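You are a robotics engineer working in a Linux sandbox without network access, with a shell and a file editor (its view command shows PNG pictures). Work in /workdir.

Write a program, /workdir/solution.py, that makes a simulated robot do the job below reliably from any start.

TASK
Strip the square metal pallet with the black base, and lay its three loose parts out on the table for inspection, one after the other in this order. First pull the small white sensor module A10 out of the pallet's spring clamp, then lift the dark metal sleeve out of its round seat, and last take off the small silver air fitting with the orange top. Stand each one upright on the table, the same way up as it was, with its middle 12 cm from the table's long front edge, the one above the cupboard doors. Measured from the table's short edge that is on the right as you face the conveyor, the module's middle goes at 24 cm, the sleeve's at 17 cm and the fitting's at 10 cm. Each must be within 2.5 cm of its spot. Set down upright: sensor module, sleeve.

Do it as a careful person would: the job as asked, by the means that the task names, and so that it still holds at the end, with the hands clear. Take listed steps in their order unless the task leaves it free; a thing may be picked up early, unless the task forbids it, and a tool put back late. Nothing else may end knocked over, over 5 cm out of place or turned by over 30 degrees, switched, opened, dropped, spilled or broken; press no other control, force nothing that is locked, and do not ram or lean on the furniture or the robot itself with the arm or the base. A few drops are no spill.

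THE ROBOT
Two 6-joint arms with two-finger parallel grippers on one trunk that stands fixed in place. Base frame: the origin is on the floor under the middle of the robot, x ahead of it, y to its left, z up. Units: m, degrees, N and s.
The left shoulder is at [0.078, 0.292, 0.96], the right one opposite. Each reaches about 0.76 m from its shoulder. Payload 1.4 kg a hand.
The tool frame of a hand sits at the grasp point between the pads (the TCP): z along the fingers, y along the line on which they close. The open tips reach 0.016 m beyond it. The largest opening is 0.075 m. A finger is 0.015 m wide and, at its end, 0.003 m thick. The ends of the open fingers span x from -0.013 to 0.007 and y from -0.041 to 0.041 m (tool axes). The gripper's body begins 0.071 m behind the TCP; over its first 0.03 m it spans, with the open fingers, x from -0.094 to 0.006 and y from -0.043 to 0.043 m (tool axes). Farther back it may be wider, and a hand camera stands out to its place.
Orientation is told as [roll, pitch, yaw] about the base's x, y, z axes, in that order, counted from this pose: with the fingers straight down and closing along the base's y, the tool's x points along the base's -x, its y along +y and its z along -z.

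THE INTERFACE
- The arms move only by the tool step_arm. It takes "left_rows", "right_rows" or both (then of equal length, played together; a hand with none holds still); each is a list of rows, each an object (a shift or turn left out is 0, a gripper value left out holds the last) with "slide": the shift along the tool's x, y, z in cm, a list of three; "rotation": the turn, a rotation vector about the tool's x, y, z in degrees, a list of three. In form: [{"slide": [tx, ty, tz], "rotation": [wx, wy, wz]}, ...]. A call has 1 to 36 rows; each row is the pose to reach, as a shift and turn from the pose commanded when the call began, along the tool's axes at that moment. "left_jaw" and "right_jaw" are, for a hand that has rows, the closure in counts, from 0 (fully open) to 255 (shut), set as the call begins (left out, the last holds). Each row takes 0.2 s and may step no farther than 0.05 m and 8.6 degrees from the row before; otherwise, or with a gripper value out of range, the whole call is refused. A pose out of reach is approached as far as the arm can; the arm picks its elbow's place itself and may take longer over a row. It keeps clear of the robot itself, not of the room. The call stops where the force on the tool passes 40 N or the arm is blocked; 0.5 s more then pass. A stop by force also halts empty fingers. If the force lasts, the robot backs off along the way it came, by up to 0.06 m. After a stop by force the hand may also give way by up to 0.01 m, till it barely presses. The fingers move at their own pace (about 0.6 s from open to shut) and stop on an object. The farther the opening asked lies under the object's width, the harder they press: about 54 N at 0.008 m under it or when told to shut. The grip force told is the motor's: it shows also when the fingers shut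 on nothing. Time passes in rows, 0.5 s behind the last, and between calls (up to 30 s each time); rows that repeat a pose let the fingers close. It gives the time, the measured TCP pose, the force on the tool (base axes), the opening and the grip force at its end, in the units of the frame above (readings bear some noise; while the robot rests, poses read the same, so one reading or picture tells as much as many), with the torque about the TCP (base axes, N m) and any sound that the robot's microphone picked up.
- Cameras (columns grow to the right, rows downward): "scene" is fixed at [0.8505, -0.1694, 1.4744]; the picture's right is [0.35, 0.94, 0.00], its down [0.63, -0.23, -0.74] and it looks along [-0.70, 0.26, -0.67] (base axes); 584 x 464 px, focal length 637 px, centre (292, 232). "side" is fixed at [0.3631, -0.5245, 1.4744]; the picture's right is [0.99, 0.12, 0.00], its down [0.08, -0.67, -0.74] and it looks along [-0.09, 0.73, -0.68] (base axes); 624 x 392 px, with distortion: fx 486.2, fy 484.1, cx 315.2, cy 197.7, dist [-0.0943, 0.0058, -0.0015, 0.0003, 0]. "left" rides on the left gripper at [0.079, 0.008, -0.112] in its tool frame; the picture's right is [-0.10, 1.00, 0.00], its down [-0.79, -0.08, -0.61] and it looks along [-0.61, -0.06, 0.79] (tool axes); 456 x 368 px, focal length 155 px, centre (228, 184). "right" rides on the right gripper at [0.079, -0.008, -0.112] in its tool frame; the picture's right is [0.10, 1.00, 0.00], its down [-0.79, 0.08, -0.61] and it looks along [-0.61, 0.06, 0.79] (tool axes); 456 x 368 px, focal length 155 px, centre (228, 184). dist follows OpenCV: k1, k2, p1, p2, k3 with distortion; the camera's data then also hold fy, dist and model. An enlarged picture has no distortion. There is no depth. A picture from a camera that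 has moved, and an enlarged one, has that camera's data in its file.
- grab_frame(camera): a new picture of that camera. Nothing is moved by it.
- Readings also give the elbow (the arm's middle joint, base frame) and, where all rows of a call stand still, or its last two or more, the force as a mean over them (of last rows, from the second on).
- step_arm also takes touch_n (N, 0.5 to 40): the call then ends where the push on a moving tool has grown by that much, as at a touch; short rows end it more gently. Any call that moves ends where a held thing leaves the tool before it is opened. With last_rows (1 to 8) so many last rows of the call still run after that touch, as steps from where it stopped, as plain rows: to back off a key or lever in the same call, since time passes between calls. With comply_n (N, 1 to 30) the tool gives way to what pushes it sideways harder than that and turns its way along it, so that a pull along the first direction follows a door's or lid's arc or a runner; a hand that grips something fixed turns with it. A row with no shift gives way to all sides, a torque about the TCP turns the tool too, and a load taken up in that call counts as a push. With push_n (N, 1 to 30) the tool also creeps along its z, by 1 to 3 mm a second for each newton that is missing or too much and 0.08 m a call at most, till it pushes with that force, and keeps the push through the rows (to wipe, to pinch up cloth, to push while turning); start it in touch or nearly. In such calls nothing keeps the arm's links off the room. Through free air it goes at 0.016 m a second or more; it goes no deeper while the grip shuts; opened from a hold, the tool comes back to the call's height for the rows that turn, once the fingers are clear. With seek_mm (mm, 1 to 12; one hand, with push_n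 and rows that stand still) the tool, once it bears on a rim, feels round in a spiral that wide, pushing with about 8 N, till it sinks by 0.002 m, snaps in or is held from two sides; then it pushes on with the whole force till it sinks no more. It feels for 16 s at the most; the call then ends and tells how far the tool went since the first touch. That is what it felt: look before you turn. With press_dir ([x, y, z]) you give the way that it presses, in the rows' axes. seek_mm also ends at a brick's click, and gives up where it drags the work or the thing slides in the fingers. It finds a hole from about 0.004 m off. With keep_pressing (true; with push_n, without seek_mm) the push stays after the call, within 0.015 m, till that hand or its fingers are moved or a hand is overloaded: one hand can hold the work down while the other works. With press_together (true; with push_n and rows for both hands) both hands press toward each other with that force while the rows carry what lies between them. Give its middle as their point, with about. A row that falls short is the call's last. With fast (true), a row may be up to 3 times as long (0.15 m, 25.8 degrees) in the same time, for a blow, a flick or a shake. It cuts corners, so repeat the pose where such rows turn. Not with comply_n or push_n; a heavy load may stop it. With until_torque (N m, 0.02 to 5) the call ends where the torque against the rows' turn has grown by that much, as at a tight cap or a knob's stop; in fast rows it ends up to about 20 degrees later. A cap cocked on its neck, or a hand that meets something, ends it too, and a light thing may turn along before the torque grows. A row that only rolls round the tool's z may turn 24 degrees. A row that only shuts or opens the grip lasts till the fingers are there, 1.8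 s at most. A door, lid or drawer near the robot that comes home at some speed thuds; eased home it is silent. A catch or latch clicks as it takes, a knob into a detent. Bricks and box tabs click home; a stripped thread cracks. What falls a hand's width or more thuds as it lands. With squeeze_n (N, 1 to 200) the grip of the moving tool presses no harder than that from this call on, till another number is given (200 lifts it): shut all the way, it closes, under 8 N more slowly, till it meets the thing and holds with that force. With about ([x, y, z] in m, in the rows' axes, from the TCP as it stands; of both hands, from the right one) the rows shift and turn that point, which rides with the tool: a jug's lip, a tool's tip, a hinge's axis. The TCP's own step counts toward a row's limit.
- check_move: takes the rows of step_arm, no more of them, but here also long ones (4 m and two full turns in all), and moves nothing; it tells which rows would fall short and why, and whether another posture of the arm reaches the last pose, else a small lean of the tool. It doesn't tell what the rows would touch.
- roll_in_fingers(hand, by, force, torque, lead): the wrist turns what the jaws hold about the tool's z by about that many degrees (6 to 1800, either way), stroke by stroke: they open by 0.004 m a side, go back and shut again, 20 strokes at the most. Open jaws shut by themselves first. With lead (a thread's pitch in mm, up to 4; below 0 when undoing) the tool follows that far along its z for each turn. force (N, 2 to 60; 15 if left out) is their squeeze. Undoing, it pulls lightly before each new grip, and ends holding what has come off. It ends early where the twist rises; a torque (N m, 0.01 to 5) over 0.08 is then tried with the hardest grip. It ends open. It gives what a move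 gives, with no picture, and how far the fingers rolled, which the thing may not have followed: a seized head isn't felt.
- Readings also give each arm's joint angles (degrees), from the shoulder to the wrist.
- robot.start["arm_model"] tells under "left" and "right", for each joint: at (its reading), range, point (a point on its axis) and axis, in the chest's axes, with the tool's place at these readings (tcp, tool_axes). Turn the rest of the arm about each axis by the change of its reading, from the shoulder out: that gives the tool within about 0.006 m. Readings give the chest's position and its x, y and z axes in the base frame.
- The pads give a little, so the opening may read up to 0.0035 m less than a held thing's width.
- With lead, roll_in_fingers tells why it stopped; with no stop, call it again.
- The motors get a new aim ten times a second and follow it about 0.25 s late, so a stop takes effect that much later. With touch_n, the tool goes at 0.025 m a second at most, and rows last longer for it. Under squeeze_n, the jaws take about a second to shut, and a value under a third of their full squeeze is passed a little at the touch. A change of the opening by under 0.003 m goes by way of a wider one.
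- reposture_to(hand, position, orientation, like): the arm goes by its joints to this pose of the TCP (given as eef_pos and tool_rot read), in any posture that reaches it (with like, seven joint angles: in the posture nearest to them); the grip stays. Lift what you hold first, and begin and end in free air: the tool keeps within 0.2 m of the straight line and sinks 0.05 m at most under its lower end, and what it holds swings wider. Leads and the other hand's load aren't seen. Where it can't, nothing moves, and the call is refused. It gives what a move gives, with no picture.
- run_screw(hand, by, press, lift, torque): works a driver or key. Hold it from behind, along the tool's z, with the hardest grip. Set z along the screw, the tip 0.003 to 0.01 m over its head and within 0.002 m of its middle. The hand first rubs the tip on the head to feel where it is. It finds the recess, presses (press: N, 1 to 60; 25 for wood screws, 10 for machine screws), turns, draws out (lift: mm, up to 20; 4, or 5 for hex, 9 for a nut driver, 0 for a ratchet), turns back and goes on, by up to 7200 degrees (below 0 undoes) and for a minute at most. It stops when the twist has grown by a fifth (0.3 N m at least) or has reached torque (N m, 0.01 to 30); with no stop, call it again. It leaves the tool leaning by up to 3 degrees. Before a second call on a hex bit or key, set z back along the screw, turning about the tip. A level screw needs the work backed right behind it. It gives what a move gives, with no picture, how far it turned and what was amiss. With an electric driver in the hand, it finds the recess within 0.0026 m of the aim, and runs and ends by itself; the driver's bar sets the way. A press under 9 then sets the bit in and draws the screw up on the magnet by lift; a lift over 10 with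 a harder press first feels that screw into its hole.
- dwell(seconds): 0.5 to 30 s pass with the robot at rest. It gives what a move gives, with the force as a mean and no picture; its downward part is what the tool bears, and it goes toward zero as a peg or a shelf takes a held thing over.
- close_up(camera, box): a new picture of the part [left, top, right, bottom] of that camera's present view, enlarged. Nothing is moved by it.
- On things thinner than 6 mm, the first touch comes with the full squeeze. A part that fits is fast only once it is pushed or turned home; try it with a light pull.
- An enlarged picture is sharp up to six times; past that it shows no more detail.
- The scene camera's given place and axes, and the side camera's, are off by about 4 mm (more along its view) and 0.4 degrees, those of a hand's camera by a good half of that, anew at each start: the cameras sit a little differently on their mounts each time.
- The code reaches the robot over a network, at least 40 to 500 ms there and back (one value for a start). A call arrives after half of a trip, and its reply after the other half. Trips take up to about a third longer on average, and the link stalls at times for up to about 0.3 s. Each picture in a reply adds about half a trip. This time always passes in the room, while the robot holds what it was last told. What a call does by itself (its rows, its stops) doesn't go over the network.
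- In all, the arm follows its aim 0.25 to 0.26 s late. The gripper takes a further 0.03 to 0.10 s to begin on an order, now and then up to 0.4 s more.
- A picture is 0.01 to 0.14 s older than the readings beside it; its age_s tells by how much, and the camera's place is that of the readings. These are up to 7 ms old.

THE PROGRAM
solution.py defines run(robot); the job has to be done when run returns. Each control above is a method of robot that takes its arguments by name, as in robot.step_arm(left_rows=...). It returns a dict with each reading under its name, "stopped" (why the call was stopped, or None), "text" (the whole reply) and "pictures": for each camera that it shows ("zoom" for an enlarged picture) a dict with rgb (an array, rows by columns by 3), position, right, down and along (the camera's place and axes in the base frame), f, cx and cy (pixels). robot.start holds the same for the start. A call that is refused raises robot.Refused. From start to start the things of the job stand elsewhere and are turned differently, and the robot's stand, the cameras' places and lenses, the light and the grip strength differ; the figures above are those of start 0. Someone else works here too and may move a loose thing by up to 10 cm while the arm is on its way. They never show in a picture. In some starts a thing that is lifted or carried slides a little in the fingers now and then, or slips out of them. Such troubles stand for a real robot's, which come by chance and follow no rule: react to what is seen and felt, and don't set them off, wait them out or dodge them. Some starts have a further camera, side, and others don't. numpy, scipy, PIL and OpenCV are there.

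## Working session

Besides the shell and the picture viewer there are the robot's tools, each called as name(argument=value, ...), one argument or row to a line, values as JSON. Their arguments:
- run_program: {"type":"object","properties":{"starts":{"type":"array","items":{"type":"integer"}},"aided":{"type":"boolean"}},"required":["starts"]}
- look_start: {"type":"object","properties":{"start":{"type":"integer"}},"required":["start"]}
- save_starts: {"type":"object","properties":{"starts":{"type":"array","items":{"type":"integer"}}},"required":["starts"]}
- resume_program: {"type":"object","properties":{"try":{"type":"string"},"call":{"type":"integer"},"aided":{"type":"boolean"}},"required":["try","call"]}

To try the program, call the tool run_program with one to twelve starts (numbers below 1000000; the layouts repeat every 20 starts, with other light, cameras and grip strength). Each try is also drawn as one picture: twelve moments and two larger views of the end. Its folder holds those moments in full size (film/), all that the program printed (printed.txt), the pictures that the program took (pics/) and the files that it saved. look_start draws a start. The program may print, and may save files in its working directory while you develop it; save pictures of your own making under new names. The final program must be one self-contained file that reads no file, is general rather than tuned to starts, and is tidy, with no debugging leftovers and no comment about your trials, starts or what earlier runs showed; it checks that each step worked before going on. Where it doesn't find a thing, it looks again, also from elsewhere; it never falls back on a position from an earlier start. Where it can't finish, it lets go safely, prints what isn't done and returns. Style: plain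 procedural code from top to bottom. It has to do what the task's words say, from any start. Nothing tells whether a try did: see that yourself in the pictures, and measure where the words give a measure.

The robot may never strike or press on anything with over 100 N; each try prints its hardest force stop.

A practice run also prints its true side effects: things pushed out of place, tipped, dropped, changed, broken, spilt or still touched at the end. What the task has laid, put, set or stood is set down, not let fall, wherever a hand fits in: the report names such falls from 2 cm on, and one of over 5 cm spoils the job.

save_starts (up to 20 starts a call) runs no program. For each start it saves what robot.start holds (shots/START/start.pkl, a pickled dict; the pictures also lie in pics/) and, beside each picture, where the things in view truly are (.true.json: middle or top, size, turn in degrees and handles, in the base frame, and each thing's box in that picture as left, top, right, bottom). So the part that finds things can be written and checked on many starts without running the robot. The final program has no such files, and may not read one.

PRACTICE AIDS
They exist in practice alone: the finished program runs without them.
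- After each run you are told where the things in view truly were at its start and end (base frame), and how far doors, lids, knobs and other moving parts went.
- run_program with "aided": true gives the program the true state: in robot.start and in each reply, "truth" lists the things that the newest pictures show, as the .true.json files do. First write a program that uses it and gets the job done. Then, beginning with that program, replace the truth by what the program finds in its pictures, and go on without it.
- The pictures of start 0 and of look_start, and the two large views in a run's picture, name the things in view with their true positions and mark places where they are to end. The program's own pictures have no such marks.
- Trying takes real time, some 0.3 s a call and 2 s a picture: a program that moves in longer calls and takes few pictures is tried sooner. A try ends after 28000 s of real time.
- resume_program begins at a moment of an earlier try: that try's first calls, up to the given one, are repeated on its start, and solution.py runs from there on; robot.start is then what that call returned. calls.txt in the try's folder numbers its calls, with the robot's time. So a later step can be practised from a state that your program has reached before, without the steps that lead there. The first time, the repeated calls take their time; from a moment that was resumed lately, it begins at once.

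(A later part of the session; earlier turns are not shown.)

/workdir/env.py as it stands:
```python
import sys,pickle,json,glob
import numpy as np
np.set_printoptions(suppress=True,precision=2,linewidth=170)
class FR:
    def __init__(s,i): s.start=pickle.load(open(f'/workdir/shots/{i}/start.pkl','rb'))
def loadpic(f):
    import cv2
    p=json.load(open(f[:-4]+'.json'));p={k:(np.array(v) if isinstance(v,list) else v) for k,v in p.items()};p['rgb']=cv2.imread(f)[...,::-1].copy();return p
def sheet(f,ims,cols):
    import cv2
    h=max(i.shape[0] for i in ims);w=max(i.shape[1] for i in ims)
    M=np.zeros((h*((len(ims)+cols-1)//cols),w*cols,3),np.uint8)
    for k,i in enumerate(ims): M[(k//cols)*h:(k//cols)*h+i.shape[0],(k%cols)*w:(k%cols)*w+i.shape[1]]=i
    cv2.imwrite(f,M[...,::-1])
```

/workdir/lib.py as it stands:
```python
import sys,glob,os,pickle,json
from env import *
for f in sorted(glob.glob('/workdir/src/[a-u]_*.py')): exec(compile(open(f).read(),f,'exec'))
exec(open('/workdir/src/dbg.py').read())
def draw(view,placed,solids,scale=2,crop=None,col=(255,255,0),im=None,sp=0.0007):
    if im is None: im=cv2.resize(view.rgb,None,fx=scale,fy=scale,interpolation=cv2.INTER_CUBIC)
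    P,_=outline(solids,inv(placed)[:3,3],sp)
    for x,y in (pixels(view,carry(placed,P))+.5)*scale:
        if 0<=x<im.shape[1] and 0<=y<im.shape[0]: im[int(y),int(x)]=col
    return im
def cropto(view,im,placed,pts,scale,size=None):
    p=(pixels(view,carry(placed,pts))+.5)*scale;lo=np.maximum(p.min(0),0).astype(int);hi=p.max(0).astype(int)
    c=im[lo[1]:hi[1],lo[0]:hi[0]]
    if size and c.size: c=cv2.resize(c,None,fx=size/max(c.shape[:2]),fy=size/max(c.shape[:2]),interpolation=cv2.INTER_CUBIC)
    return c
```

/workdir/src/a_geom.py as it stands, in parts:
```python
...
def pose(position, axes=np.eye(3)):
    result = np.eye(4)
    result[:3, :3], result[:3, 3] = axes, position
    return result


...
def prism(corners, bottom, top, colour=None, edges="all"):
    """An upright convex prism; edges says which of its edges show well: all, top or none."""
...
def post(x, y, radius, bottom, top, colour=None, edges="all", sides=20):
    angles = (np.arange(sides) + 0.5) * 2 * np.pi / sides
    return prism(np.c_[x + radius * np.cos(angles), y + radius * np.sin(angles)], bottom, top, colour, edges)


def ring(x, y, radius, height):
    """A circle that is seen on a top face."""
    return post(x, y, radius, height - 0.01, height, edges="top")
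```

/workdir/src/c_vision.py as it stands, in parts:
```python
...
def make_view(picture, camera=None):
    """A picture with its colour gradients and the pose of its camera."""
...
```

run_program(
  starts=[7,8,9,10,11,12,13,14,15,16],
  aided=true,
)

```text
start 7: the program ran to its end; ended at 99 s after 72 calls; force stops 0; side effects: none; picture: runs/006_start7/film.png
truly, at the start (base frame, m): sensor module middle [0.43, 0.096, 0.872], turned -90.0 degrees; machine table front strip top [0.418, 0.85, 0.8], turned -90.0 degrees; worn lens sleeve middle [0.481, 0.112, 0.858], turned -90.0 degrees; air fitting middle [0.51, 0.15, 0.857], turned -90.0 degrees; nest jaw middle [0.44, 0.065, 0.852], slid to 0.0004 (shut 0.0, open 0.006); workpiece pallet middle [0.46, 0.1, 0.835], turned -90.0 degrees; start button middle [0.592, -0.125, 0.853], slid to -0.0 (shut 0.0, open 0.003); timer dial middle [0.594, -0.03, 0.859], turned to -60.0 degrees (shut -60.0, open 60.0); emergency stop button middle [0.61, 0.278, 0.881], slid to 0.0 (shut 0.0, open 0.007); feed button middle [0.594, 0.345, 0.855], slid to -0.0 (shut 0.0, open 0.003); green pass box middle [0.63, 0.175, 0.817], turned -88.0 degrees; curing box middle [0.665, -0.075, 0.828], turned -90.0 degrees; red reject box middle [0.634, 0.075, 0.817], turned -93.0 degrees; return button middle [0.594, 0.398, 0.855], slid to -0.0 (shut 0.0, open 0.003); curing box lid middle [0.699, -0.075, 0.884], turned to -0.0 degrees (shut 0.0, open 105.0); main switch middle [0.7, 0.278, 0.862], turned to 90.0 degrees (shut 0.0, open 90.0)
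truly, at the end (base frame, m): sensor module middle [0.41, -0.029, 0.814], turned -105.0 degrees; machine table front strip top [0.418, 0.85, 0.8], turned -90.0 degrees; worn lens sleeve middle [0.414, -0.096, 0.811], turned -110.0 degrees; air fitting middle [0.414, -0.163, 0.81], turned -111.0 degrees; start button middle [0.592, -0.125, 0.853], slid to -0.0 (shut 0.0, open 0.003); timer dial middle [0.594, -0.03, 0.859], turned to -60.0 degrees (shut -60.0, open 60.0); nest jaw middle [0.44, 0.065, 0.852], slid to -0.0 (shut 0.0, open 0.006); workpiece pallet middle [0.46, 0.1, 0.835], turned -90.0 degrees; curing box middle [0.665, -0.075, 0.828], turned -90.0 degrees; curing box lid middle [0.699, -0.075, 0.884], turned to -0.0 degrees (shut 0.0, open 105.0); curing box cord middle [0.721, -0.202, 0.823]; red reject box middle [0.634, 0.075, 0.817], turned -93.0 degrees; curing box plug middle [0.76, -0.215, 0.856], turned -90.0 degrees; green pass box middle [0.63, 0.175, 0.817], turned -88.0 degrees
truly, parts that move: nest jaw slides from 0 (shut) to 6 (open) mm: 0.4 at the start, -0 to 0.6 on the way, -0 at the end; start button slides from 0 (shut) to 3 (open) mm: -0 at the start, -0 to -0 on the way, -0 at the end; timer dial turns from -60 (shut) to 60 (open) degrees: -60 at the start, -60 to -60 on the way, -60 at the end; emergency stop button slides from 0 (shut) to 7 (open) mm: 0 at the start, 0 to 0 on the way, 0 at the end; feed button slides from 0 (shut) to 3 (open) mm: -0 at the start, -0 to -0 on the way, -0 at the end; return button slides from 0 (shut) to 3 (open) mm: -0 at the start, -0 to -0 on the way, -0 at the end; curing box lid turns from 0 (shut) to 105 (open) degrees: -0 at the start, -0 to -0 on the way, -0 at the end; main switch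 turns from 0 (shut) to 90 (open) degrees: 90 at the start, 90 to 90 on the way, 90 at the end

start 8: the program ran to its end; ended at 114 s after 74 calls; force stops 0; side effects: none; picture: runs/006_start8/film.png
truly, at the start (base frame, m): sensor module middle [0.38, 0.096, 0.872], turned -90.0 degrees; machine table front strip top [0.368, 0.85, 0.8], turned -90.0 degrees; worn lens sleeve middle [0.431, 0.112, 0.858], turned -90.0 degrees; air fitting middle [0.46, 0.15, 0.857], turned -90.0 degrees; nest jaw middle [0.39, 0.065, 0.852], slid to 0.0004 (shut 0.0, open 0.006); start button middle [0.542, -0.125, 0.853], slid to -0.0 (shut 0.0, open 0.003); timer dial middle [0.544, -0.03, 0.859], turned to -60.0 degrees (shut -60.0, open 60.0); workpiece pallet middle [0.41, 0.1, 0.835], turned -90.0 degrees; return button middle [0.544, 0.398, 0.855], slid to -0.0 (shut 0.0, open 0.003); feed button middle [0.544, 0.345, 0.855], slid to -0.0 (shut 0.0, open 0.003); trim dial middle [0.55, 0.582, 0.849], turned to 0.0 degrees (shut -90.0, open 90.0); curing box middle [0.615, -0.075, 0.828], turned -90.0 degrees; curing box lid middle [0.649, -0.075, 0.884], turned to -0.0 degrees (shut 0.0, open 105.0); nest switch middle [0.595, 0.4, 0.861], turned to 0.0 degrees (shut 0.0, open 90.0); emergency stop button middle [0.56, 0.278, 0.881], slid to 0.0 (shut 0.0, open 0.007); red reject box middle [0.584, 0.075, 0.817], turned -93.0 degrees
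truly, at the end (base frame, m): sensor module middle [0.357, -0.031, 0.814], turned -105.0 degrees; machine table front strip top [0.368, 0.85, 0.8], turned -90.0 degrees; worn lens sleeve middle [0.359, -0.104, 0.811], turned -115.0 degrees; air fitting middle [0.362, -0.175, 0.81], turned -110.0 degrees; start button middle [0.542, -0.125, 0.853], slid to -0.0 (shut 0.0, open 0.003); timer dial middle [0.544, -0.03, 0.859], turned to -60.0 degrees (shut -60.0, open 60.0); nest jaw middle [0.39, 0.065, 0.852], slid to -0.0 (shut 0.0, open 0.006); workpiece pallet middle [0.41, 0.1, 0.835], turned -90.0 degrees; curing box middle [0.615, -0.075, 0.828], turned -90.0 degrees; curing box lid middle [0.649, -0.075, 0.884], turned to -0.0 degrees (shut 0.0, open 105.0); curing box cord middle [0.671, -0.202, 0.823]; red reject box middle [0.584, 0.075, 0.817], turned -93.0 degrees; curing box plug middle [0.71, -0.215, 0.856], turned -90.0 degrees; green pass box middle [0.58, 0.175, 0.817], turned -88.0 degrees
truly, parts that move: nest jaw slides from 0 (shut) to 6 (open) mm: 0.4 at the start, -0 to 0.6 on the way, -0 at the end; start button slides from 0 (shut) to 3 (open) mm: -0 at the start, -0 to -0 on the way, -0 at the end; timer dial turns from -60 (shut) to 60 (open) degrees: -60 at the start, -60 to -60 on the way, -60 at the end; return button slides from 0 (shut) to 3 (open) mm: -0 at the start, -0 to -0 on the way, -0 at the end; feed button slides from 0 (shut) to 3 (open) mm: -0 at the start, -0 to -0 on the way, -0 at the end; trim dial turns from -90 (shut) to 90 (open) degrees: 0 at the start, 0 to 0 on the way, 0 at the end; curing box lid turns from 0 (shut) to 105 (open) degrees: -0 at the start, -0 to -0 on the way, -0 at the end; nest switch turns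 from 0 (shut) to 90 (open) degrees: 0 at the start, 0 to 0 on the way, 0 at the end

start 9: the program ran to its end; ended at 98 s after 68 calls; force stops 0; side effects: none; picture: runs/006_start9/film.png
truly, at the start (base frame, m): sensor module middle [0.43, 0.146, 0.872], turned -90.0 degrees; machine table front strip top [0.418, 0.9, 0.8], turned -90.0 degrees; worn lens sleeve middle [0.481, 0.162, 0.858], turned -90.0 degrees; air fitting middle [0.51, 0.2, 0.857], turned -90.0 degrees; nest jaw middle [0.44, 0.115, 0.852], slid to 0.0004 (shut 0.0, open 0.006); workpiece pallet middle [0.46, 0.15, 0.835], turned -90.0 degrees; start button middle [0.592, -0.075, 0.853], slid to -0.0 (shut 0.0, open 0.003); timer dial middle [0.594, 0.02, 0.859], turned to -60.0 degrees (shut -60.0, open 60.0); return button middle [0.594, 0.448, 0.855], slid to -0.0 (shut 0.0, open 0.003); test button middle [0.592, 0.545, 0.843], slid to -0.0 (shut 0.0, open 0.003); store button middle [0.592, 0.578, 0.843], slid to -0.0 (shut 0.0, open 0.003); feed button middle [0.594, 0.395, 0.855], slid to -0.0 (shut 0.0, open 0.003); trim dial middle [0.6, 0.632, 0.849], turned to 0.0 degrees (shut -90.0, open 90.0); emergency stop button middle [0.61, 0.328, 0.881], slid to 0.0 (shut 0.0, open 0.007); nest switch middle [0.645, 0.45, 0.861], turned to 0.0 degrees (shut 0.0, open 90.0); curing box middle [0.665, -0.025, 0.828], turned -90.0 degrees
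truly, at the end (base frame, m): sensor module middle [0.409, 0.019, 0.814], turned -105.0 degrees; machine table front strip top [0.418, 0.9, 0.8], turned -90.0 degrees; worn lens sleeve middle [0.41, -0.058, 0.811], turned -110.0 degrees; air fitting middle [0.405, -0.13, 0.81], turned -110.0 degrees; start button middle [0.592, -0.075, 0.853], slid to -0.0 (shut 0.0, open 0.003); timer dial middle [0.594, 0.02, 0.859], turned to -60.0 degrees (shut -60.0, open 60.0); nest jaw middle [0.44, 0.115, 0.852], slid to -0.0 (shut 0.0, open 0.006); workpiece pallet middle [0.46, 0.15, 0.835], turned -90.0 degrees; curing box middle [0.665, -0.025, 0.828], turned -90.0 degrees; curing box lid middle [0.699, -0.025, 0.884], turned to -0.0 degrees (shut 0.0, open 105.0); curing box cord middle [0.721, -0.152, 0.823]; red reject box middle [0.634, 0.125, 0.817], turned -93.0 degrees; curing box plug middle [0.76, -0.165, 0.856], turned -90.0 degrees; green pass box middle [0.63, 0.225, 0.817], turned -88.0 degrees
truly, parts that move: nest jaw slides from 0 (shut) to 6 (open) mm: 0.4 at the start, -0 to 0.6 on the way, -0 at the end; start button slides from 0 (shut) to 3 (open) mm: -0 at the start, -0 to -0 on the way, -0 at the end; timer dial turns from -60 (shut) to 60 (open) degrees: -60 at the start, -60 to -60 on the way, -60 at the end; return button slides from 0 (shut) to 3 (open) mm: -0 at the start, -0 to -0 on the way, -0 at the end; test button slides from 0 (shut) to 3 (open) mm: -0 at the start, -0 to -0 on the way, -0 at the end; store button slides from 0 (shut) to 3 (open) mm: -0 at the start, -0 to -0 on the way, -0 at the end; feed button slides from 0 (shut) to 3 (open) mm: -0 at the start, -0 to -0 on the way, -0 at the end; trim dial turns from -90 (shut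) to 90 (open) degrees: 0 at the start, 0 to 0 on the way, 0 at the end

start 10: the program ran to its end; ended at 113 s after 76 calls; force stops 0; side effects: none; picture: runs/006_start10/film.png
truly, at the start (base frame, m): sensor module middle [0.43, 0.096, 0.872], turned -90.0 degrees; worn lens sleeve middle [0.481, 0.112, 0.858], turned -90.0 degrees; air fitting middle [0.51, 0.15, 0.857], turned -90.0 degrees; nest jaw middle [0.44, 0.065, 0.852], slid to 0.0004 (shut 0.0, open 0.006); workpiece pallet middle [0.46, 0.1, 0.835], turned -90.0 degrees; start button middle [0.592, -0.125, 0.853], slid to -0.0 (shut 0.0, open 0.003); timer dial middle [0.594, -0.03, 0.859], turned to -60.0 degrees (shut -60.0, open 60.0); emergency stop button middle [0.61, 0.278, 0.881], slid to 0.0 (shut 0.0, open 0.007); green pass box middle [0.63, 0.175, 0.817], turned -88.0 degrees; red reject box middle [0.634, 0.075, 0.817], turned -93.0 degrees; feed button middle [0.594, 0.345, 0.855], slid to -0.0 (shut 0.0, open 0.003); curing box middle [0.665, -0.075, 0.828], turned -90.0 degrees; curing box lid middle [0.699, -0.075, 0.884], turned to -0.0 degrees (shut 0.0, open 105.0); return button middle [0.594, 0.398, 0.855], slid to -0.0 (shut 0.0, open 0.003); main switch middle [0.7, 0.278, 0.862], turned to 90.0 degrees (shut 0.0, open 90.0); curing box cord middle [0.721, -0.202, 0.823]
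truly, at the end (base frame, m): sensor module middle [0.41, -0.031, 0.814], turned -105.0 degrees; worn lens sleeve middle [0.411, -0.099, 0.811], turned -112.0 degrees; air fitting middle [0.411, -0.168, 0.81], turned -110.0 degrees; start button middle [0.592, -0.125, 0.853], slid to -0.0 (shut 0.0, open 0.003); timer dial middle [0.594, -0.03, 0.859], turned to -60.0 degrees (shut -60.0, open 60.0); nest jaw middle [0.44, 0.065, 0.852], slid to -0.0 (shut 0.0, open 0.006); workpiece pallet middle [0.46, 0.1, 0.835], turned -90.0 degrees; curing box middle [0.665, -0.075, 0.828], turned -90.0 degrees; curing box lid middle [0.699, -0.075, 0.884], turned to -0.0 degrees (shut 0.0, open 105.0); curing box cord middle [0.721, -0.202, 0.823]; red reject box middle [0.634, 0.075, 0.817], turned -93.0 degrees; curing box plug middle [0.76, -0.215, 0.856], turned -90.0 degrees; green pass box middle [0.63, 0.175, 0.817], turned -88.0 degrees
truly, parts that move: nest jaw slides from 0 (shut) to 6 (open) mm: 0.4 at the start, -0 to 0.6 on the way, -0 at the end; start button slides from 0 (shut) to 3 (open) mm: -0 at the start, -0 to -0 on the way, -0 at the end; timer dial turns from -60 (shut) to 60 (open) degrees: -60 at the start, -60 to -60 on the way, -60 at the end; emergency stop button slides from 0 (shut) to 7 (open) mm: 0 at the start, 0 to 0 on the way, 0 at the end; feed button slides from 0 (shut) to 3 (open) mm: -0 at the start, -0 to -0 on the way, -0 at the end; curing box lid turns from 0 (shut) to 105 (open) degrees: -0 at the start, -0 to -0 on the way, -0 at the end; return button slides from 0 (shut) to 3 (open) mm: -0 at the start, -0 to -0 on the way, -0 at the end; main switch turns from 0 (shut) to 90 (open) degrees: 90 at the start, 90 to 90 on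 the way, 90 at the end

start 11: the program ran to its end; ended at 106 s after 77 calls; force stops 0; side effects: none; picture: runs/006_start11/film.png
truly, at the start (base frame, m): sensor module middle [0.38, 0.096, 0.872], turned -90.0 degrees; machine table front strip top [0.368, 0.85, 0.8], turned -90.0 degrees; worn lens sleeve middle [0.431, 0.112, 0.858], turned -90.0 degrees; air fitting middle [0.46, 0.15, 0.857], turned -90.0 degrees; nest jaw middle [0.39, 0.065, 0.852], slid to 0.0004 (shut 0.0, open 0.006); start button middle [0.542, -0.125, 0.853], slid to -0.0 (shut 0.0, open 0.003); timer dial middle [0.544, -0.03, 0.859], turned to -60.0 degrees (shut -60.0, open 60.0); workpiece pallet middle [0.41, 0.1, 0.835], turned -90.0 degrees; test button middle [0.542, 0.495, 0.843], slid to -0.0 (shut 0.0, open 0.003); store button middle [0.542, 0.528, 0.843], slid to -0.0 (shut 0.0, open 0.003); return button middle [0.544, 0.398, 0.855], slid to -0.0 (shut 0.0, open 0.003); feed button middle [0.544, 0.345, 0.855], slid to -0.0 (shut 0.0, open 0.003); trim dial middle [0.55, 0.582, 0.849], turned to 0.0 degrees (shut -90.0, open 90.0); curing box middle [0.615, -0.075, 0.828], turned -90.0 degrees; curing box lid middle [0.649, -0.075, 0.884], turned to -0.0 degrees (shut 0.0, open 105.0); nest switch middle [0.595, 0.4, 0.861], turned to 0.0 degrees (shut 0.0, open 90.0)
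truly, at the end (base frame, m): sensor module middle [0.359, -0.031, 0.814], turned -105.0 degrees; machine table front strip top [0.368, 0.85, 0.8], turned -90.0 degrees; worn lens sleeve middle [0.361, -0.1, 0.811], turned -110.0 degrees; air fitting middle [0.359, -0.172, 0.81], turned -110.0 degrees; start button middle [0.542, -0.125, 0.853], slid to -0.0 (shut 0.0, open 0.003); timer dial middle [0.544, -0.03, 0.859], turned to -60.0 degrees (shut -60.0, open 60.0); nest jaw middle [0.39, 0.065, 0.852], slid to -0.0 (shut 0.0, open 0.006); workpiece pallet middle [0.41, 0.1, 0.835], turned -90.0 degrees; curing box middle [0.615, -0.075, 0.828], turned -90.0 degrees; curing box lid middle [0.649, -0.075, 0.884], turned to -0.0 degrees (shut 0.0, open 105.0); curing box cord middle [0.671, -0.202, 0.823]; red reject box middle [0.584, 0.075, 0.817], turned -93.0 degrees; curing box plug middle [0.71, -0.215, 0.856], turned -90.0 degrees; green pass box middle [0.58, 0.175, 0.817], turned -88.0 degrees
truly, parts that move: nest jaw slides from 0 (shut) to 6 (open) mm: 0.4 at the start, -0 to 0.6 on the way, -0 at the end; start button slides from 0 (shut) to 3 (open) mm: -0 at the start, -0 to -0 on the way, -0 at the end; timer dial turns from -60 (shut) to 60 (open) degrees: -60 at the start, -60 to -60 on the way, -60 at the end; test button slides from 0 (shut) to 3 (open) mm: -0 at the start, -0 to -0 on the way, -0 at the end; store button slides from 0 (shut) to 3 (open) mm: -0 at the start, -0 to -0 on the way, -0 at the end; return button slides from 0 (shut) to 3 (open) mm: -0 at the start, -0 to -0 on the way, -0 at the end; feed button slides from 0 (shut) to 3 (open) mm: -0 at the start, -0 to -0 on the way, -0 at the end; trim dial turns from -90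 (shut) to 90 (open) degrees: 0 at the start, 0 to 0 on the way, 0 at the end

start 12: the program ran to its end; ended at 123 s after 78 calls; force stops 0; side effects: none; picture: runs/006_start12/film.png
truly, at the start (base frame, m): sensor module middle [0.43, 0.096, 0.872], turned -90.0 degrees; machine table front strip top [0.418, 0.85, 0.8], turned -90.0 degrees; worn lens sleeve middle [0.481, 0.112, 0.858], turned -90.0 degrees; air fitting middle [0.51, 0.15, 0.857], turned -90.0 degrees; nest jaw middle [0.44, 0.065, 0.852], slid to 0.0004 (shut 0.0, open 0.006); workpiece pallet middle [0.46, 0.1, 0.835], turned -90.0 degrees; start button middle [0.592, -0.125, 0.853], slid to -0.0 (shut 0.0, open 0.003); timer dial middle [0.594, -0.03, 0.859], turned to -60.0 degrees (shut -60.0, open 60.0); return button middle [0.594, 0.398, 0.855], slid to -0.0 (shut 0.0, open 0.003); curing box middle [0.665, -0.075, 0.828], turned -90.0 degrees; feed button middle [0.594, 0.345, 0.855], slid to -0.0 (shut 0.0, open 0.003); curing box lid middle [0.699, -0.075, 0.884], turned to -0.0 degrees (shut 0.0, open 105.0); trim dial middle [0.6, 0.582, 0.849], turned to 0.0 degrees (shut -90.0, open 90.0); red reject box middle [0.634, 0.075, 0.817], turned -93.0 degrees; emergency stop button middle [0.61, 0.278, 0.881], slid to 0.0 (shut 0.0, open 0.007); nest switch middle [0.645, 0.4, 0.861], turned to 0.0 degrees (shut 0.0, open 90.0)
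truly, at the end (base frame, m): sensor module middle [0.412, -0.03, 0.814], turned -105.0 degrees; machine table front strip top [0.418, 0.85, 0.8], turned -90.0 degrees; worn lens sleeve middle [0.414, -0.095, 0.811], turned -111.0 degrees; air fitting middle [0.417, -0.167, 0.81], turned -110.0 degrees; start button middle [0.592, -0.125, 0.853], slid to -0.0 (shut 0.0, open 0.003); timer dial middle [0.594, -0.03, 0.859], turned to -60.0 degrees (shut -60.0, open 60.0); nest jaw middle [0.44, 0.065, 0.852], slid to -0.0 (shut 0.0, open 0.006); workpiece pallet middle [0.46, 0.1, 0.835], turned -90.0 degrees; curing box middle [0.665, -0.075, 0.828], turned -90.0 degrees; curing box lid middle [0.699, -0.075, 0.884], turned to -0.0 degrees (shut 0.0, open 105.0); curing box cord middle [0.721, -0.202, 0.823]; red reject box middle [0.634, 0.075, 0.817], turned -93.0 degrees; curing box plug middle [0.76, -0.215, 0.856], turned -90.0 degrees; green pass box middle [0.63, 0.175, 0.817], turned -88.0 degrees
truly, parts that move: nest jaw slides from 0 (shut) to 6 (open) mm: 0.4 at the start, -0 to 0.6 on the way, -0 at the end; start button slides from 0 (shut) to 3 (open) mm: -0 at the start, -0 to -0 on the way, -0 at the end; timer dial turns from -60 (shut) to 60 (open) degrees: -60 at the start, -60 to -60 on the way, -60 at the end; return button slides from 0 (shut) to 3 (open) mm: -0 at the start, -0 to -0 on the way, -0 at the end; feed button slides from 0 (shut) to 3 (open) mm: -0 at the start, -0 to -0 on the way, -0 at the end; curing box lid turns from 0 (shut) to 105 (open) degrees: -0 at the start, -0 to -0 on the way, -0 at the end; trim dial turns from -90 (shut) to 90 (open) degrees: 0 at the start, 0 to 0 on the way, 0 at the end; emergency stop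 button slides from 0 (shut) to 7 (open) mm: 0 at the start, 0 to 0 on the way, 0 at the end

start 13: the program ran to its end; ended at 109 s after 69 calls; force stops 0; side effects: none; picture: runs/006_start13/film.png
truly, at the start (base frame, m): sensor module middle [0.38, 0.096, 0.872], turned -90.0 degrees; machine table front strip top [0.368, 0.85, 0.8], turned -90.0 degrees; worn lens sleeve middle [0.431, 0.112, 0.858], turned -90.0 degrees; air fitting middle [0.46, 0.15, 0.857], turned -90.0 degrees; nest jaw middle [0.39, 0.065, 0.852], slid to 0.0004 (shut 0.0, open 0.006); start button middle [0.542, -0.125, 0.853], slid to -0.0 (shut 0.0, open 0.003); timer dial middle [0.544, -0.03, 0.859], turned to -60.0 degrees (shut -60.0, open 60.0); test button middle [0.542, 0.495, 0.843], slid to -0.0 (shut 0.0, open 0.003); return button middle [0.544, 0.398, 0.855], slid to -0.0 (shut 0.0, open 0.003); store button middle [0.542, 0.528, 0.843], slid to -0.0 (shut 0.0, open 0.003); workpiece pallet middle [0.41, 0.1, 0.835], turned -90.0 degrees; feed button middle [0.544, 0.345, 0.855], slid to -0.0 (shut 0.0, open 0.003); trim dial middle [0.55, 0.582, 0.849], turned to 0.0 degrees (shut -90.0, open 90.0); nest switch middle [0.595, 0.4, 0.861], turned to 0.0 degrees (shut 0.0, open 90.0); emergency stop button middle [0.56, 0.278, 0.881], slid to 0.0 (shut 0.0, open 0.007); curing box middle [0.615, -0.075, 0.828], turned -90.0 degrees
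truly, at the end (base frame, m): sensor module middle [0.362, -0.03, 0.814], turned -105.0 degrees; machine table front strip top [0.368, 0.85, 0.8], turned -90.0 degrees; worn lens sleeve middle [0.364, -0.1, 0.811], turned -111.0 degrees; air fitting middle [0.366, -0.169, 0.81], turned -110.0 degrees; start button middle [0.542, -0.125, 0.853], slid to -0.0 (shut 0.0, open 0.003); timer dial middle [0.544, -0.03, 0.859], turned to -60.0 degrees (shut -60.0, open 60.0); nest jaw middle [0.39, 0.065, 0.852], slid to -0.0 (shut 0.0, open 0.006); workpiece pallet middle [0.41, 0.1, 0.835], turned -90.0 degrees; curing box middle [0.615, -0.075, 0.828], turned -90.0 degrees; curing box lid middle [0.649, -0.075, 0.884], turned to -0.0 degrees (shut 0.0, open 105.0); curing box cord middle [0.671, -0.202, 0.823]; red reject box middle [0.584, 0.075, 0.817], turned -93.0 degrees; curing box plug middle [0.71, -0.215, 0.856], turned -90.0 degrees; green pass box middle [0.58, 0.175, 0.817], turned -88.0 degrees
truly, parts that move: nest jaw slides from 0 (shut) to 6 (open) mm: 0.4 at the start, -0 to 0.6 on the way, -0 at the end; start button slides from 0 (shut) to 3 (open) mm: -0 at the start, -0 to -0 on the way, -0 at the end; timer dial turns from -60 (shut) to 60 (open) degrees: -60 at the start, -60 to -60 on the way, -60 at the end; test button slides from 0 (shut) to 3 (open) mm: -0 at the start, -0 to -0 on the way, -0 at the end; return button slides from 0 (shut) to 3 (open) mm: -0 at the start, -0 to -0 on the way, -0 at the end; store button slides from 0 (shut) to 3 (open) mm: -0 at the start, -0 to -0 on the way, -0 at the end; feed button slides from 0 (shut) to 3 (open) mm: -0 at the start, -0 to -0 on the way, -0 at the end; trim dial turns from -90 (shut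) to 90 (open) degrees: 0 at the start, 0 to 0 on the way, 0 at the end

start 14: the program ran to its end; ended at 102 s after 74 calls; force stops 0; side effects: none; picture: runs/006_start14/film.png
truly, at the start (base frame, m): sensor module middle [0.43, 0.096, 0.872], turned -90.0 degrees; machine table front strip top [0.418, 0.85, 0.8], turned -90.0 degrees; worn lens sleeve middle [0.481, 0.112, 0.858], turned -90.0 degrees; air fitting middle [0.51, 0.15, 0.857], turned -90.0 degrees; nest jaw middle [0.44, 0.065, 0.852], slid to 0.0004 (shut 0.0, open 0.006); start button middle [0.592, -0.125, 0.853], slid to -0.0 (shut 0.0, open 0.003); workpiece pallet middle [0.46, 0.1, 0.835], turned -90.0 degrees; timer dial middle [0.594, -0.03, 0.859], turned to -60.0 degrees (shut -60.0, open 60.0); test button middle [0.592, 0.495, 0.843], slid to -0.0 (shut 0.0, open 0.003); return button middle [0.594, 0.398, 0.855], slid to -0.0 (shut 0.0, open 0.003); store button middle [0.592, 0.528, 0.843], slid to -0.0 (shut 0.0, open 0.003); feed button middle [0.594, 0.345, 0.855], slid to -0.0 (shut 0.0, open 0.003); trim dial middle [0.6, 0.582, 0.849], turned to 0.0 degrees (shut -90.0, open 90.0); curing box middle [0.665, -0.075, 0.828], turned -90.0 degrees; curing box lid middle [0.699, -0.075, 0.884], turned to -0.0 degrees (shut 0.0, open 105.0); nest switch middle [0.645, 0.4, 0.861], turned to 0.0 degrees (shut 0.0, open 90.0)
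truly, at the end (base frame, m): sensor module middle [0.412, -0.031, 0.814], turned -105.0 degrees; machine table front strip top [0.418, 0.85, 0.8], turned -90.0 degrees; worn lens sleeve middle [0.414, -0.097, 0.811], turned -111.0 degrees; air fitting middle [0.413, -0.169, 0.81], turned -111.0 degrees; start button middle [0.592, -0.125, 0.853], slid to -0.0 (shut 0.0, open 0.003); timer dial middle [0.594, -0.03, 0.859], turned to -60.0 degrees (shut -60.0, open 60.0); nest jaw middle [0.44, 0.065, 0.852], slid to -0.0 (shut 0.0, open 0.006); workpiece pallet middle [0.46, 0.1, 0.835], turned -90.0 degrees; curing box middle [0.665, -0.075, 0.828], turned -90.0 degrees; curing box lid middle [0.699, -0.075, 0.884], turned to -0.0 degrees (shut 0.0, open 105.0); curing box cord middle [0.721, -0.202, 0.823]; red reject box middle [0.634, 0.075, 0.817], turned -93.0 degrees; curing box plug middle [0.76, -0.215, 0.856], turned -90.0 degrees; green pass box middle [0.63, 0.175, 0.817], turned -88.0 degrees
truly, parts that move: nest jaw slides from 0 (shut) to 6 (open) mm: 0.4 at the start, -0 to 0.6 on the way, -0 at the end; start button slides from 0 (shut) to 3 (open) mm: -0 at the start, -0 to -0 on the way, -0 at the end; timer dial turns from -60 (shut) to 60 (open) degrees: -60 at the start, -60 to -60 on the way, -60 at the end; test button slides from 0 (shut) to 3 (open) mm: -0 at the start, -0 to -0 on the way, -0 at the end; return button slides from 0 (shut) to 3 (open) mm: -0 at the start, -0 to -0 on the way, -0 at the end; store button slides from 0 (shut) to 3 (open) mm: -0 at the start, -0 to -0 on the way, -0 at the end; feed button slides from 0 (shut) to 3 (open) mm: -0 at the start, -0 to -0 on the way, -0 at the end; trim dial turns from -90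 (shut) to 90 (open) degrees: 0 at the start, 0 to 0 on the way, 0 at the end

start 15: the program ran to its end; ended at 111 s after 65 calls; force stops 0; side effects: none; picture: runs/006_start15/film.png
truly, at the start (base frame, m): sensor module middle [0.38, 0.096, 0.872], turned -90.0 degrees; machine table front strip top [0.368, 0.85, 0.8], turned -90.0 degrees; worn lens sleeve middle [0.431, 0.112, 0.858], turned -90.0 degrees; air fitting middle [0.46, 0.15, 0.857], turned -90.0 degrees; nest jaw middle [0.39, 0.065, 0.852], slid to 0.0004 (shut 0.0, open 0.006); start button middle [0.542, -0.125, 0.853], slid to -0.0 (shut 0.0, open 0.003); timer dial middle [0.544, -0.03, 0.859], turned to -60.0 degrees (shut -60.0, open 60.0); workpiece pallet middle [0.41, 0.1, 0.835], turned -90.0 degrees; curing box middle [0.615, -0.075, 0.828], turned -90.0 degrees; curing box lid middle [0.649, -0.075, 0.884], turned to -0.0 degrees (shut 0.0, open 105.0); trim dial middle [0.55, 0.582, 0.849], turned to 0.0 degrees (shut -90.0, open 90.0); red reject box middle [0.584, 0.075, 0.817], turned -93.0 degrees; nest switch middle [0.595, 0.4, 0.861], turned to 0.0 degrees (shut 0.0, open 90.0); emergency stop button middle [0.56, 0.278, 0.881], slid to 0.0 (shut 0.0, open 0.007); curing box cord middle [0.671, -0.202, 0.823]; curing box plug middle [0.71, -0.215, 0.856], turned -90.0 degrees
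truly, at the end (base frame, m): sensor module middle [0.359, -0.031, 0.814], turned -105.0 degrees; machine table front strip top [0.368, 0.85, 0.8], turned -90.0 degrees; worn lens sleeve middle [0.36, -0.103, 0.811], turned -111.0 degrees; air fitting middle [0.359, -0.174, 0.81], turned -110.0 degrees; start button middle [0.542, -0.125, 0.853], slid to -0.0 (shut 0.0, open 0.003); timer dial middle [0.544, -0.03, 0.859], turned to -60.0 degrees (shut -60.0, open 60.0); nest jaw middle [0.39, 0.065, 0.852], slid to -0.0 (shut 0.0, open 0.006); workpiece pallet middle [0.41, 0.1, 0.835], turned -90.0 degrees; curing box middle [0.615, -0.075, 0.828], turned -90.0 degrees; curing box lid middle [0.649, -0.075, 0.884], turned to -0.0 degrees (shut 0.0, open 105.0); curing box cord middle [0.671, -0.202, 0.823]; red reject box middle [0.584, 0.075, 0.817], turned -93.0 degrees; curing box plug middle [0.71, -0.215, 0.856], turned -90.0 degrees; green pass box middle [0.58, 0.175, 0.817], turned -88.0 degrees
truly, parts that move: nest jaw slides from 0 (shut) to 6 (open) mm: 0.4 at the start, -0 to 0.6 on the way, -0 at the end; start button slides from 0 (shut) to 3 (open) mm: -0 at the start, -0 to -0 on the way, -0 at the end; timer dial turns from -60 (shut) to 60 (open) degrees: -60 at the start, -60 to -60 on the way, -60 at the end; curing box lid turns from 0 (shut) to 105 (open) degrees: -0 at the start, -0 to -0 on the way, -0 at the end; trim dial turns from -90 (shut) to 90 (open) degrees: 0 at the start, 0 to 0 on the way, 0 at the end; nest switch turns from 0 (shut) to 90 (open) degrees: 0 at the start, 0 to 0 on the way, 0 at the end; emergency stop button slides from 0 (shut) to 7 (open) mm: 0 at the start, 0 to 0 on the way, 0 at the end; main switch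 turns from 0 (shut) to 90 (open) degrees: 90 at the start, 90 to 90 on the way, 90 at the end

start 16: the program ran to its end; ended at 102 s after 70 calls; force stops 0; side effects: none; picture: runs/006_start16/film.png
truly, at the start (base frame, m): sensor module middle [0.43, 0.096, 0.872], turned -90.0 degrees; machine table front strip top [0.418, 0.85, 0.8], turned -90.0 degrees; worn lens sleeve middle [0.481, 0.112, 0.858], turned -90.0 degrees; air fitting middle [0.51, 0.15, 0.857], turned -90.0 degrees; nest jaw middle [0.44, 0.065, 0.852], slid to 0.0004 (shut 0.0, open 0.006); workpiece pallet middle [0.46, 0.1, 0.835], turned -90.0 degrees; start button middle [0.592, -0.125, 0.853], slid to -0.0 (shut 0.0, open 0.003); timer dial middle [0.594, -0.03, 0.859], turned to -60.0 degrees (shut -60.0, open 60.0); return button middle [0.594, 0.398, 0.855], slid to -0.0 (shut 0.0, open 0.003); feed button middle [0.594, 0.345, 0.855], slid to -0.0 (shut 0.0, open 0.003); curing box middle [0.665, -0.075, 0.828], turned -90.0 degrees; curing box lid middle [0.699, -0.075, 0.884], turned to -0.0 degrees (shut 0.0, open 105.0); nest switch middle [0.645, 0.4, 0.861], turned to 0.0 degrees (shut 0.0, open 90.0); emergency stop button middle [0.61, 0.278, 0.881], slid to 0.0 (shut 0.0, open 0.007); red reject box middle [0.634, 0.075, 0.817], turned -93.0 degrees; curing box cord middle [0.721, -0.202, 0.823]
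truly, at the end (base frame, m): sensor module middle [0.41, -0.031, 0.814], turned -105.0 degrees; machine table front strip top [0.418, 0.85, 0.8], turned -90.0 degrees; worn lens sleeve middle [0.413, -0.099, 0.811], turned -110.0 degrees; air fitting middle [0.414, -0.17, 0.81], turned -110.0 degrees; start button middle [0.592, -0.125, 0.853], slid to -0.0 (shut 0.0, open 0.003); timer dial middle [0.594, -0.03, 0.859], turned to -60.0 degrees (shut -60.0, open 60.0); nest jaw middle [0.44, 0.065, 0.852], slid to -0.0 (shut 0.0, open 0.006); workpiece pallet middle [0.46, 0.1, 0.835], turned -90.0 degrees; curing box middle [0.665, -0.075, 0.828], turned -90.0 degrees; curing box lid middle [0.699, -0.075, 0.884], turned to -0.0 degrees (shut 0.0, open 105.0); curing box cord middle [0.721, -0.202, 0.823]; red reject box middle [0.634, 0.075, 0.817], turned -93.0 degrees; curing box plug middle [0.76, -0.215, 0.856], turned -90.0 degrees; green pass box middle [0.63, 0.175, 0.817], turned -88.0 degrees
truly, parts that move: nest jaw slides from 0 (shut) to 6 (open) mm: 0.4 at the start, -0 to 0.6 on the way, -0 at the end; start button slides from 0 (shut) to 3 (open) mm: -0 at the start, -0 to -0 on the way, -0 at the end; timer dial turns from -60 (shut) to 60 (open) degrees: -60 at the start, -60 to -60 on the way, -60 at the end; return button slides from 0 (shut) to 3 (open) mm: -0 at the start, -0 to -0 on the way, -0 at the end; feed button slides from 0 (shut) to 3 (open) mm: -0 at the start, -0 to -0 on the way, -0 at the end; curing box lid turns from 0 (shut) to 105 (open) degrees: -0 at the start, -0 to -0 on the way, -0 at the end; nest switch turns from 0 (shut) to 90 (open) degrees: 0 at the start, 0 to 0 on the way, 0 at the end; emergency stop button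 slides from 0 (shut) to 7 (open) mm: 0 at the start, 0 to 0 on the way, 0 at the end
```

```bash
cd /workdir; for s in 7 8 9 10 11 12 13 14 15 16; do echo "#### $s"; grep -E "^(==|inhand|MOVED)|stopped|left the|thud|sound" runs/006_start$s/log.txt | cut -c1-200 | tr '\n' ';' | sed 's/== \(...\)[^;]*/\n\1/g; s/inhand//g; s/  */ /g; s/\] 0/]/g; s/\.[0-9]*//g'| grep -v '^$'; echo; done | grep -v '^$'
```

```text
#### 7
sen; [-1 -0 10]; [-0 -1 10]; [-2 -0 11]; [-5 0 8]; [-2 -0 8]; [-2 0 7];
wor; [ 0 0 11]; [ 0 0 12]; [ 1 -0 13]; [ 2 6 10] 1; [1 5 9] 1; [1 5 9 ] 1;
air; [ 1 -1 12]; [ 1 -0 13]; [ 1 -0 14]; [ 1 8 11]; [ 2 7 10] 1; [ 1 7 10] 1;
#### 8
sen; [-2 -0 11 ]; [-1 -0 10] 1; [-0 -0 10] 1; [-1 -0 12]; [-0 -2 12]; [-0 -2 12];
wor; [-0 1 12]; [ 0 1 12]; [ 0 0 11]; [ 1 -0 17] 2; [ 2 -1 17] 3; [ 2 -1 17] 2;
air; [ 0 1 13]; [ 0 1 12]; [ 0 1 12]; [ 2 -2 17]; [ 4 -0 20 ]; [ 4 -0 19] 1;
#### 9
sen; [-4 -0 8]; [-3 -0 8]; [-2 -0 6]; [-0 -2 11]; [-2 -2 12] 1; [-3 -1 12 ];
wor; [-0 1 12 ]; [ 0 1 12 ]; [-0 0 11] 1; [ 0 -4 17] 1; [ 1 -3 18]; [ 1 -3 18] 1;
air; [ 0 -0 11]; [ 0 -0 11]; [-0 -1 10 ]; [ 3 -8 19]; [ 4 -9 20]; [ 4 -8 20];
#### 10
sen; [-2 -0 10]; [-2 -0 10]; [-1 -0 11]; [-1 -0 12]; [-1 -0 12]; [-0 -0 12 ] 1;
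wor; [-0 1 12]; [ 0 1 13]; [-0 0 13]; [ 1 2 16 ] 1; [ 2 1 15] 1; [ 1 2 15];
air; [ 0 2 12]; [ 0 1 12]; [ 0 2 12]; [ 4 1 17] 1; [ 4 1 16] 1; [ 3 2 16] 1;
#### 11
sen; [-2 -0 9]; [-2 -0 9]; [-1 -0 9]; [-1 -0 11]; [-0 -1 11]; [-1 -0 11 ];
wor; [ 2 0 13 ]; [ 2 -0 13]; [ 3 0 13]; [ 4 -1 17] 1; [ 5 1 17] 1; [ 4 1 16];
air; [ 1 0 13]; [ 2 0 12]; [ 1 1 13 ]; [ 5 -1 19] 1; [ 5 -0 18] 1; [ 6 -1 19];
#### 12
sen; [-3 -0 9]; [-2 -0 10]; [-2 -1 9] 1; [-6 0 5]; [-5 0 6 ]; [-5 0 5];
wor; [ 0 -0 11]; [ 1 -0 13] 1; [ 1 0 13]; [1 7 8] 1; [-0 7 7] 1; [-1 7 6] 1;
air; [ 1 -1 13]; [ 2 -0 13]; [ 3 -1 14]; [-0 9 7]; [-2 8 7] 1; [-2 7 6] 1;
#### 13
sen; [-2 -1 9]; [-2 -0 10]; [-2 -0 11 ]; [-4 0 11 ]; [-3 0 10 ]; [-3 0 9];
wor; [-1 0 11]; [-0 1 11]; [-0 -0 11]; [-0 4 13] 1; [-0 3 13] 1; [-0 4 13];
air; [ 2 1 14]; [ 3 1 14]; [ 3 0 14]; [ 4 4 18] 1; [ 4 4 17] 1; [ 4 4 17] 1;
#### 14
sen; [-2 -0 10 ]; [-2 0 10]; [-1 0 10]; [-4 -0 10]; [-2 0 9] 1; [-3 0 9] 1;
wor; [-0 0 13] 1; [ 0 1 14] 1; [ 0 1 13] 1; [ 0 5 14] 2; [ 1 5 15] 1; [ 0 5 14] 1;
air; [ 0 0 11 ]; [ 0 0 11]; [ 0 0 12 ]; [ 1 5 14] 1; [ 4 4 15]; [ 3 4 15] 1;
#### 15
sen; [-4 -1 8]; [-3 -1 8]; [-3 -0 7]; [-2 -1 10] 1; [-2 -1 10] 1; [-3 -2 10];
wor; [-0 0 13]; [ 0 0 13]; [-0 -0 13]; [ 1 -1 18] 1; [ 1 -0 18]; [ 1 -0 17];
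air; [ 0 0 12]; [ 0 0 12]; [ 0 0 11]; [ 4 -2 18] 1; [ 5 -3 18] 1; [ 4 -3 18];
#### 16
sen; [-2 -0 9]; [-2 -0 10]; [-2 -0 9]; [-3 0 9]; [-3 -0 10]; [-3 -0 11 ];
wor; [ 2 -0 12]; [ 2 0 13]; [ 2 0 13]; [ 3 2 15]; [ 3 2 14] 1; [ 2 2 14];
air; [ 1 0 14 ]; [ 1 -0 13] 1; [ 1 0 13] 1; [ 2 2 17] 1; [ 3 2 17] 1; [ 3 2 17 ] 1;
```

```bash
cd /workdir; cat > m3.py <<'EOF'
from lib import *
V=pickle.load(open('views.pkl','rb'))
def hexa(r,b,t,a0): 
    a=np.radians(a0+60*np.arange(6));return prism(np.c_[r*np.cos(a),r*np.sin(a)],b,t)
SL=[post(0,0,7,0,23),ring(0,0,5,23.01)]
FI=[post(0,0,4.8,0,6),hexa(7.4,6,14,0),post(0,0,5.9,14,21),ring(0,0,2.9,21.01)]
ims=[]
for f,M,at in [('004_start1/pics/064',SL,(21,11.8,47)),('004_start1/pics/106',FI,(50.3,50,47)),('002_start0/pics/003',SL,(21,11.8,47)),('002_start0/pics/003',FI,(50.3,50,47)),('003_start3/pics/004',SL,(21,11.8,47)),('003_start3/pics/004',FI,(50.3,50,47))]:
    f='runs/'+f+'_zoom.png';p=loadpic(f);v=make_view(p);pl=V[f]@pose(np.array(at)/1000)
    s=4
    box=[(x,y,z) for x in(-.01,.01) for y in(-.01,.01) for z in(-.002,.025)]
    raw=cv2.resize(v.rgb,None,fx=s,fy=s,interpolation=cv2.INTER_CUBIC)
    ims.append(cropto(v,raw,pl,box,s,300))
for n in ('067','085','109','126','070','112'):
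    im=loadpic(f'runs/004_start1/pics/{n}_zoom.png')['rgb'];ims.append(cv2.resize(im[60:300,110:350],(300,300),interpolation=cv2.INTER_CUBIC))
sheet('v1.png',ims,6)
EOF
python m3.py
```

```text
(no output)
```

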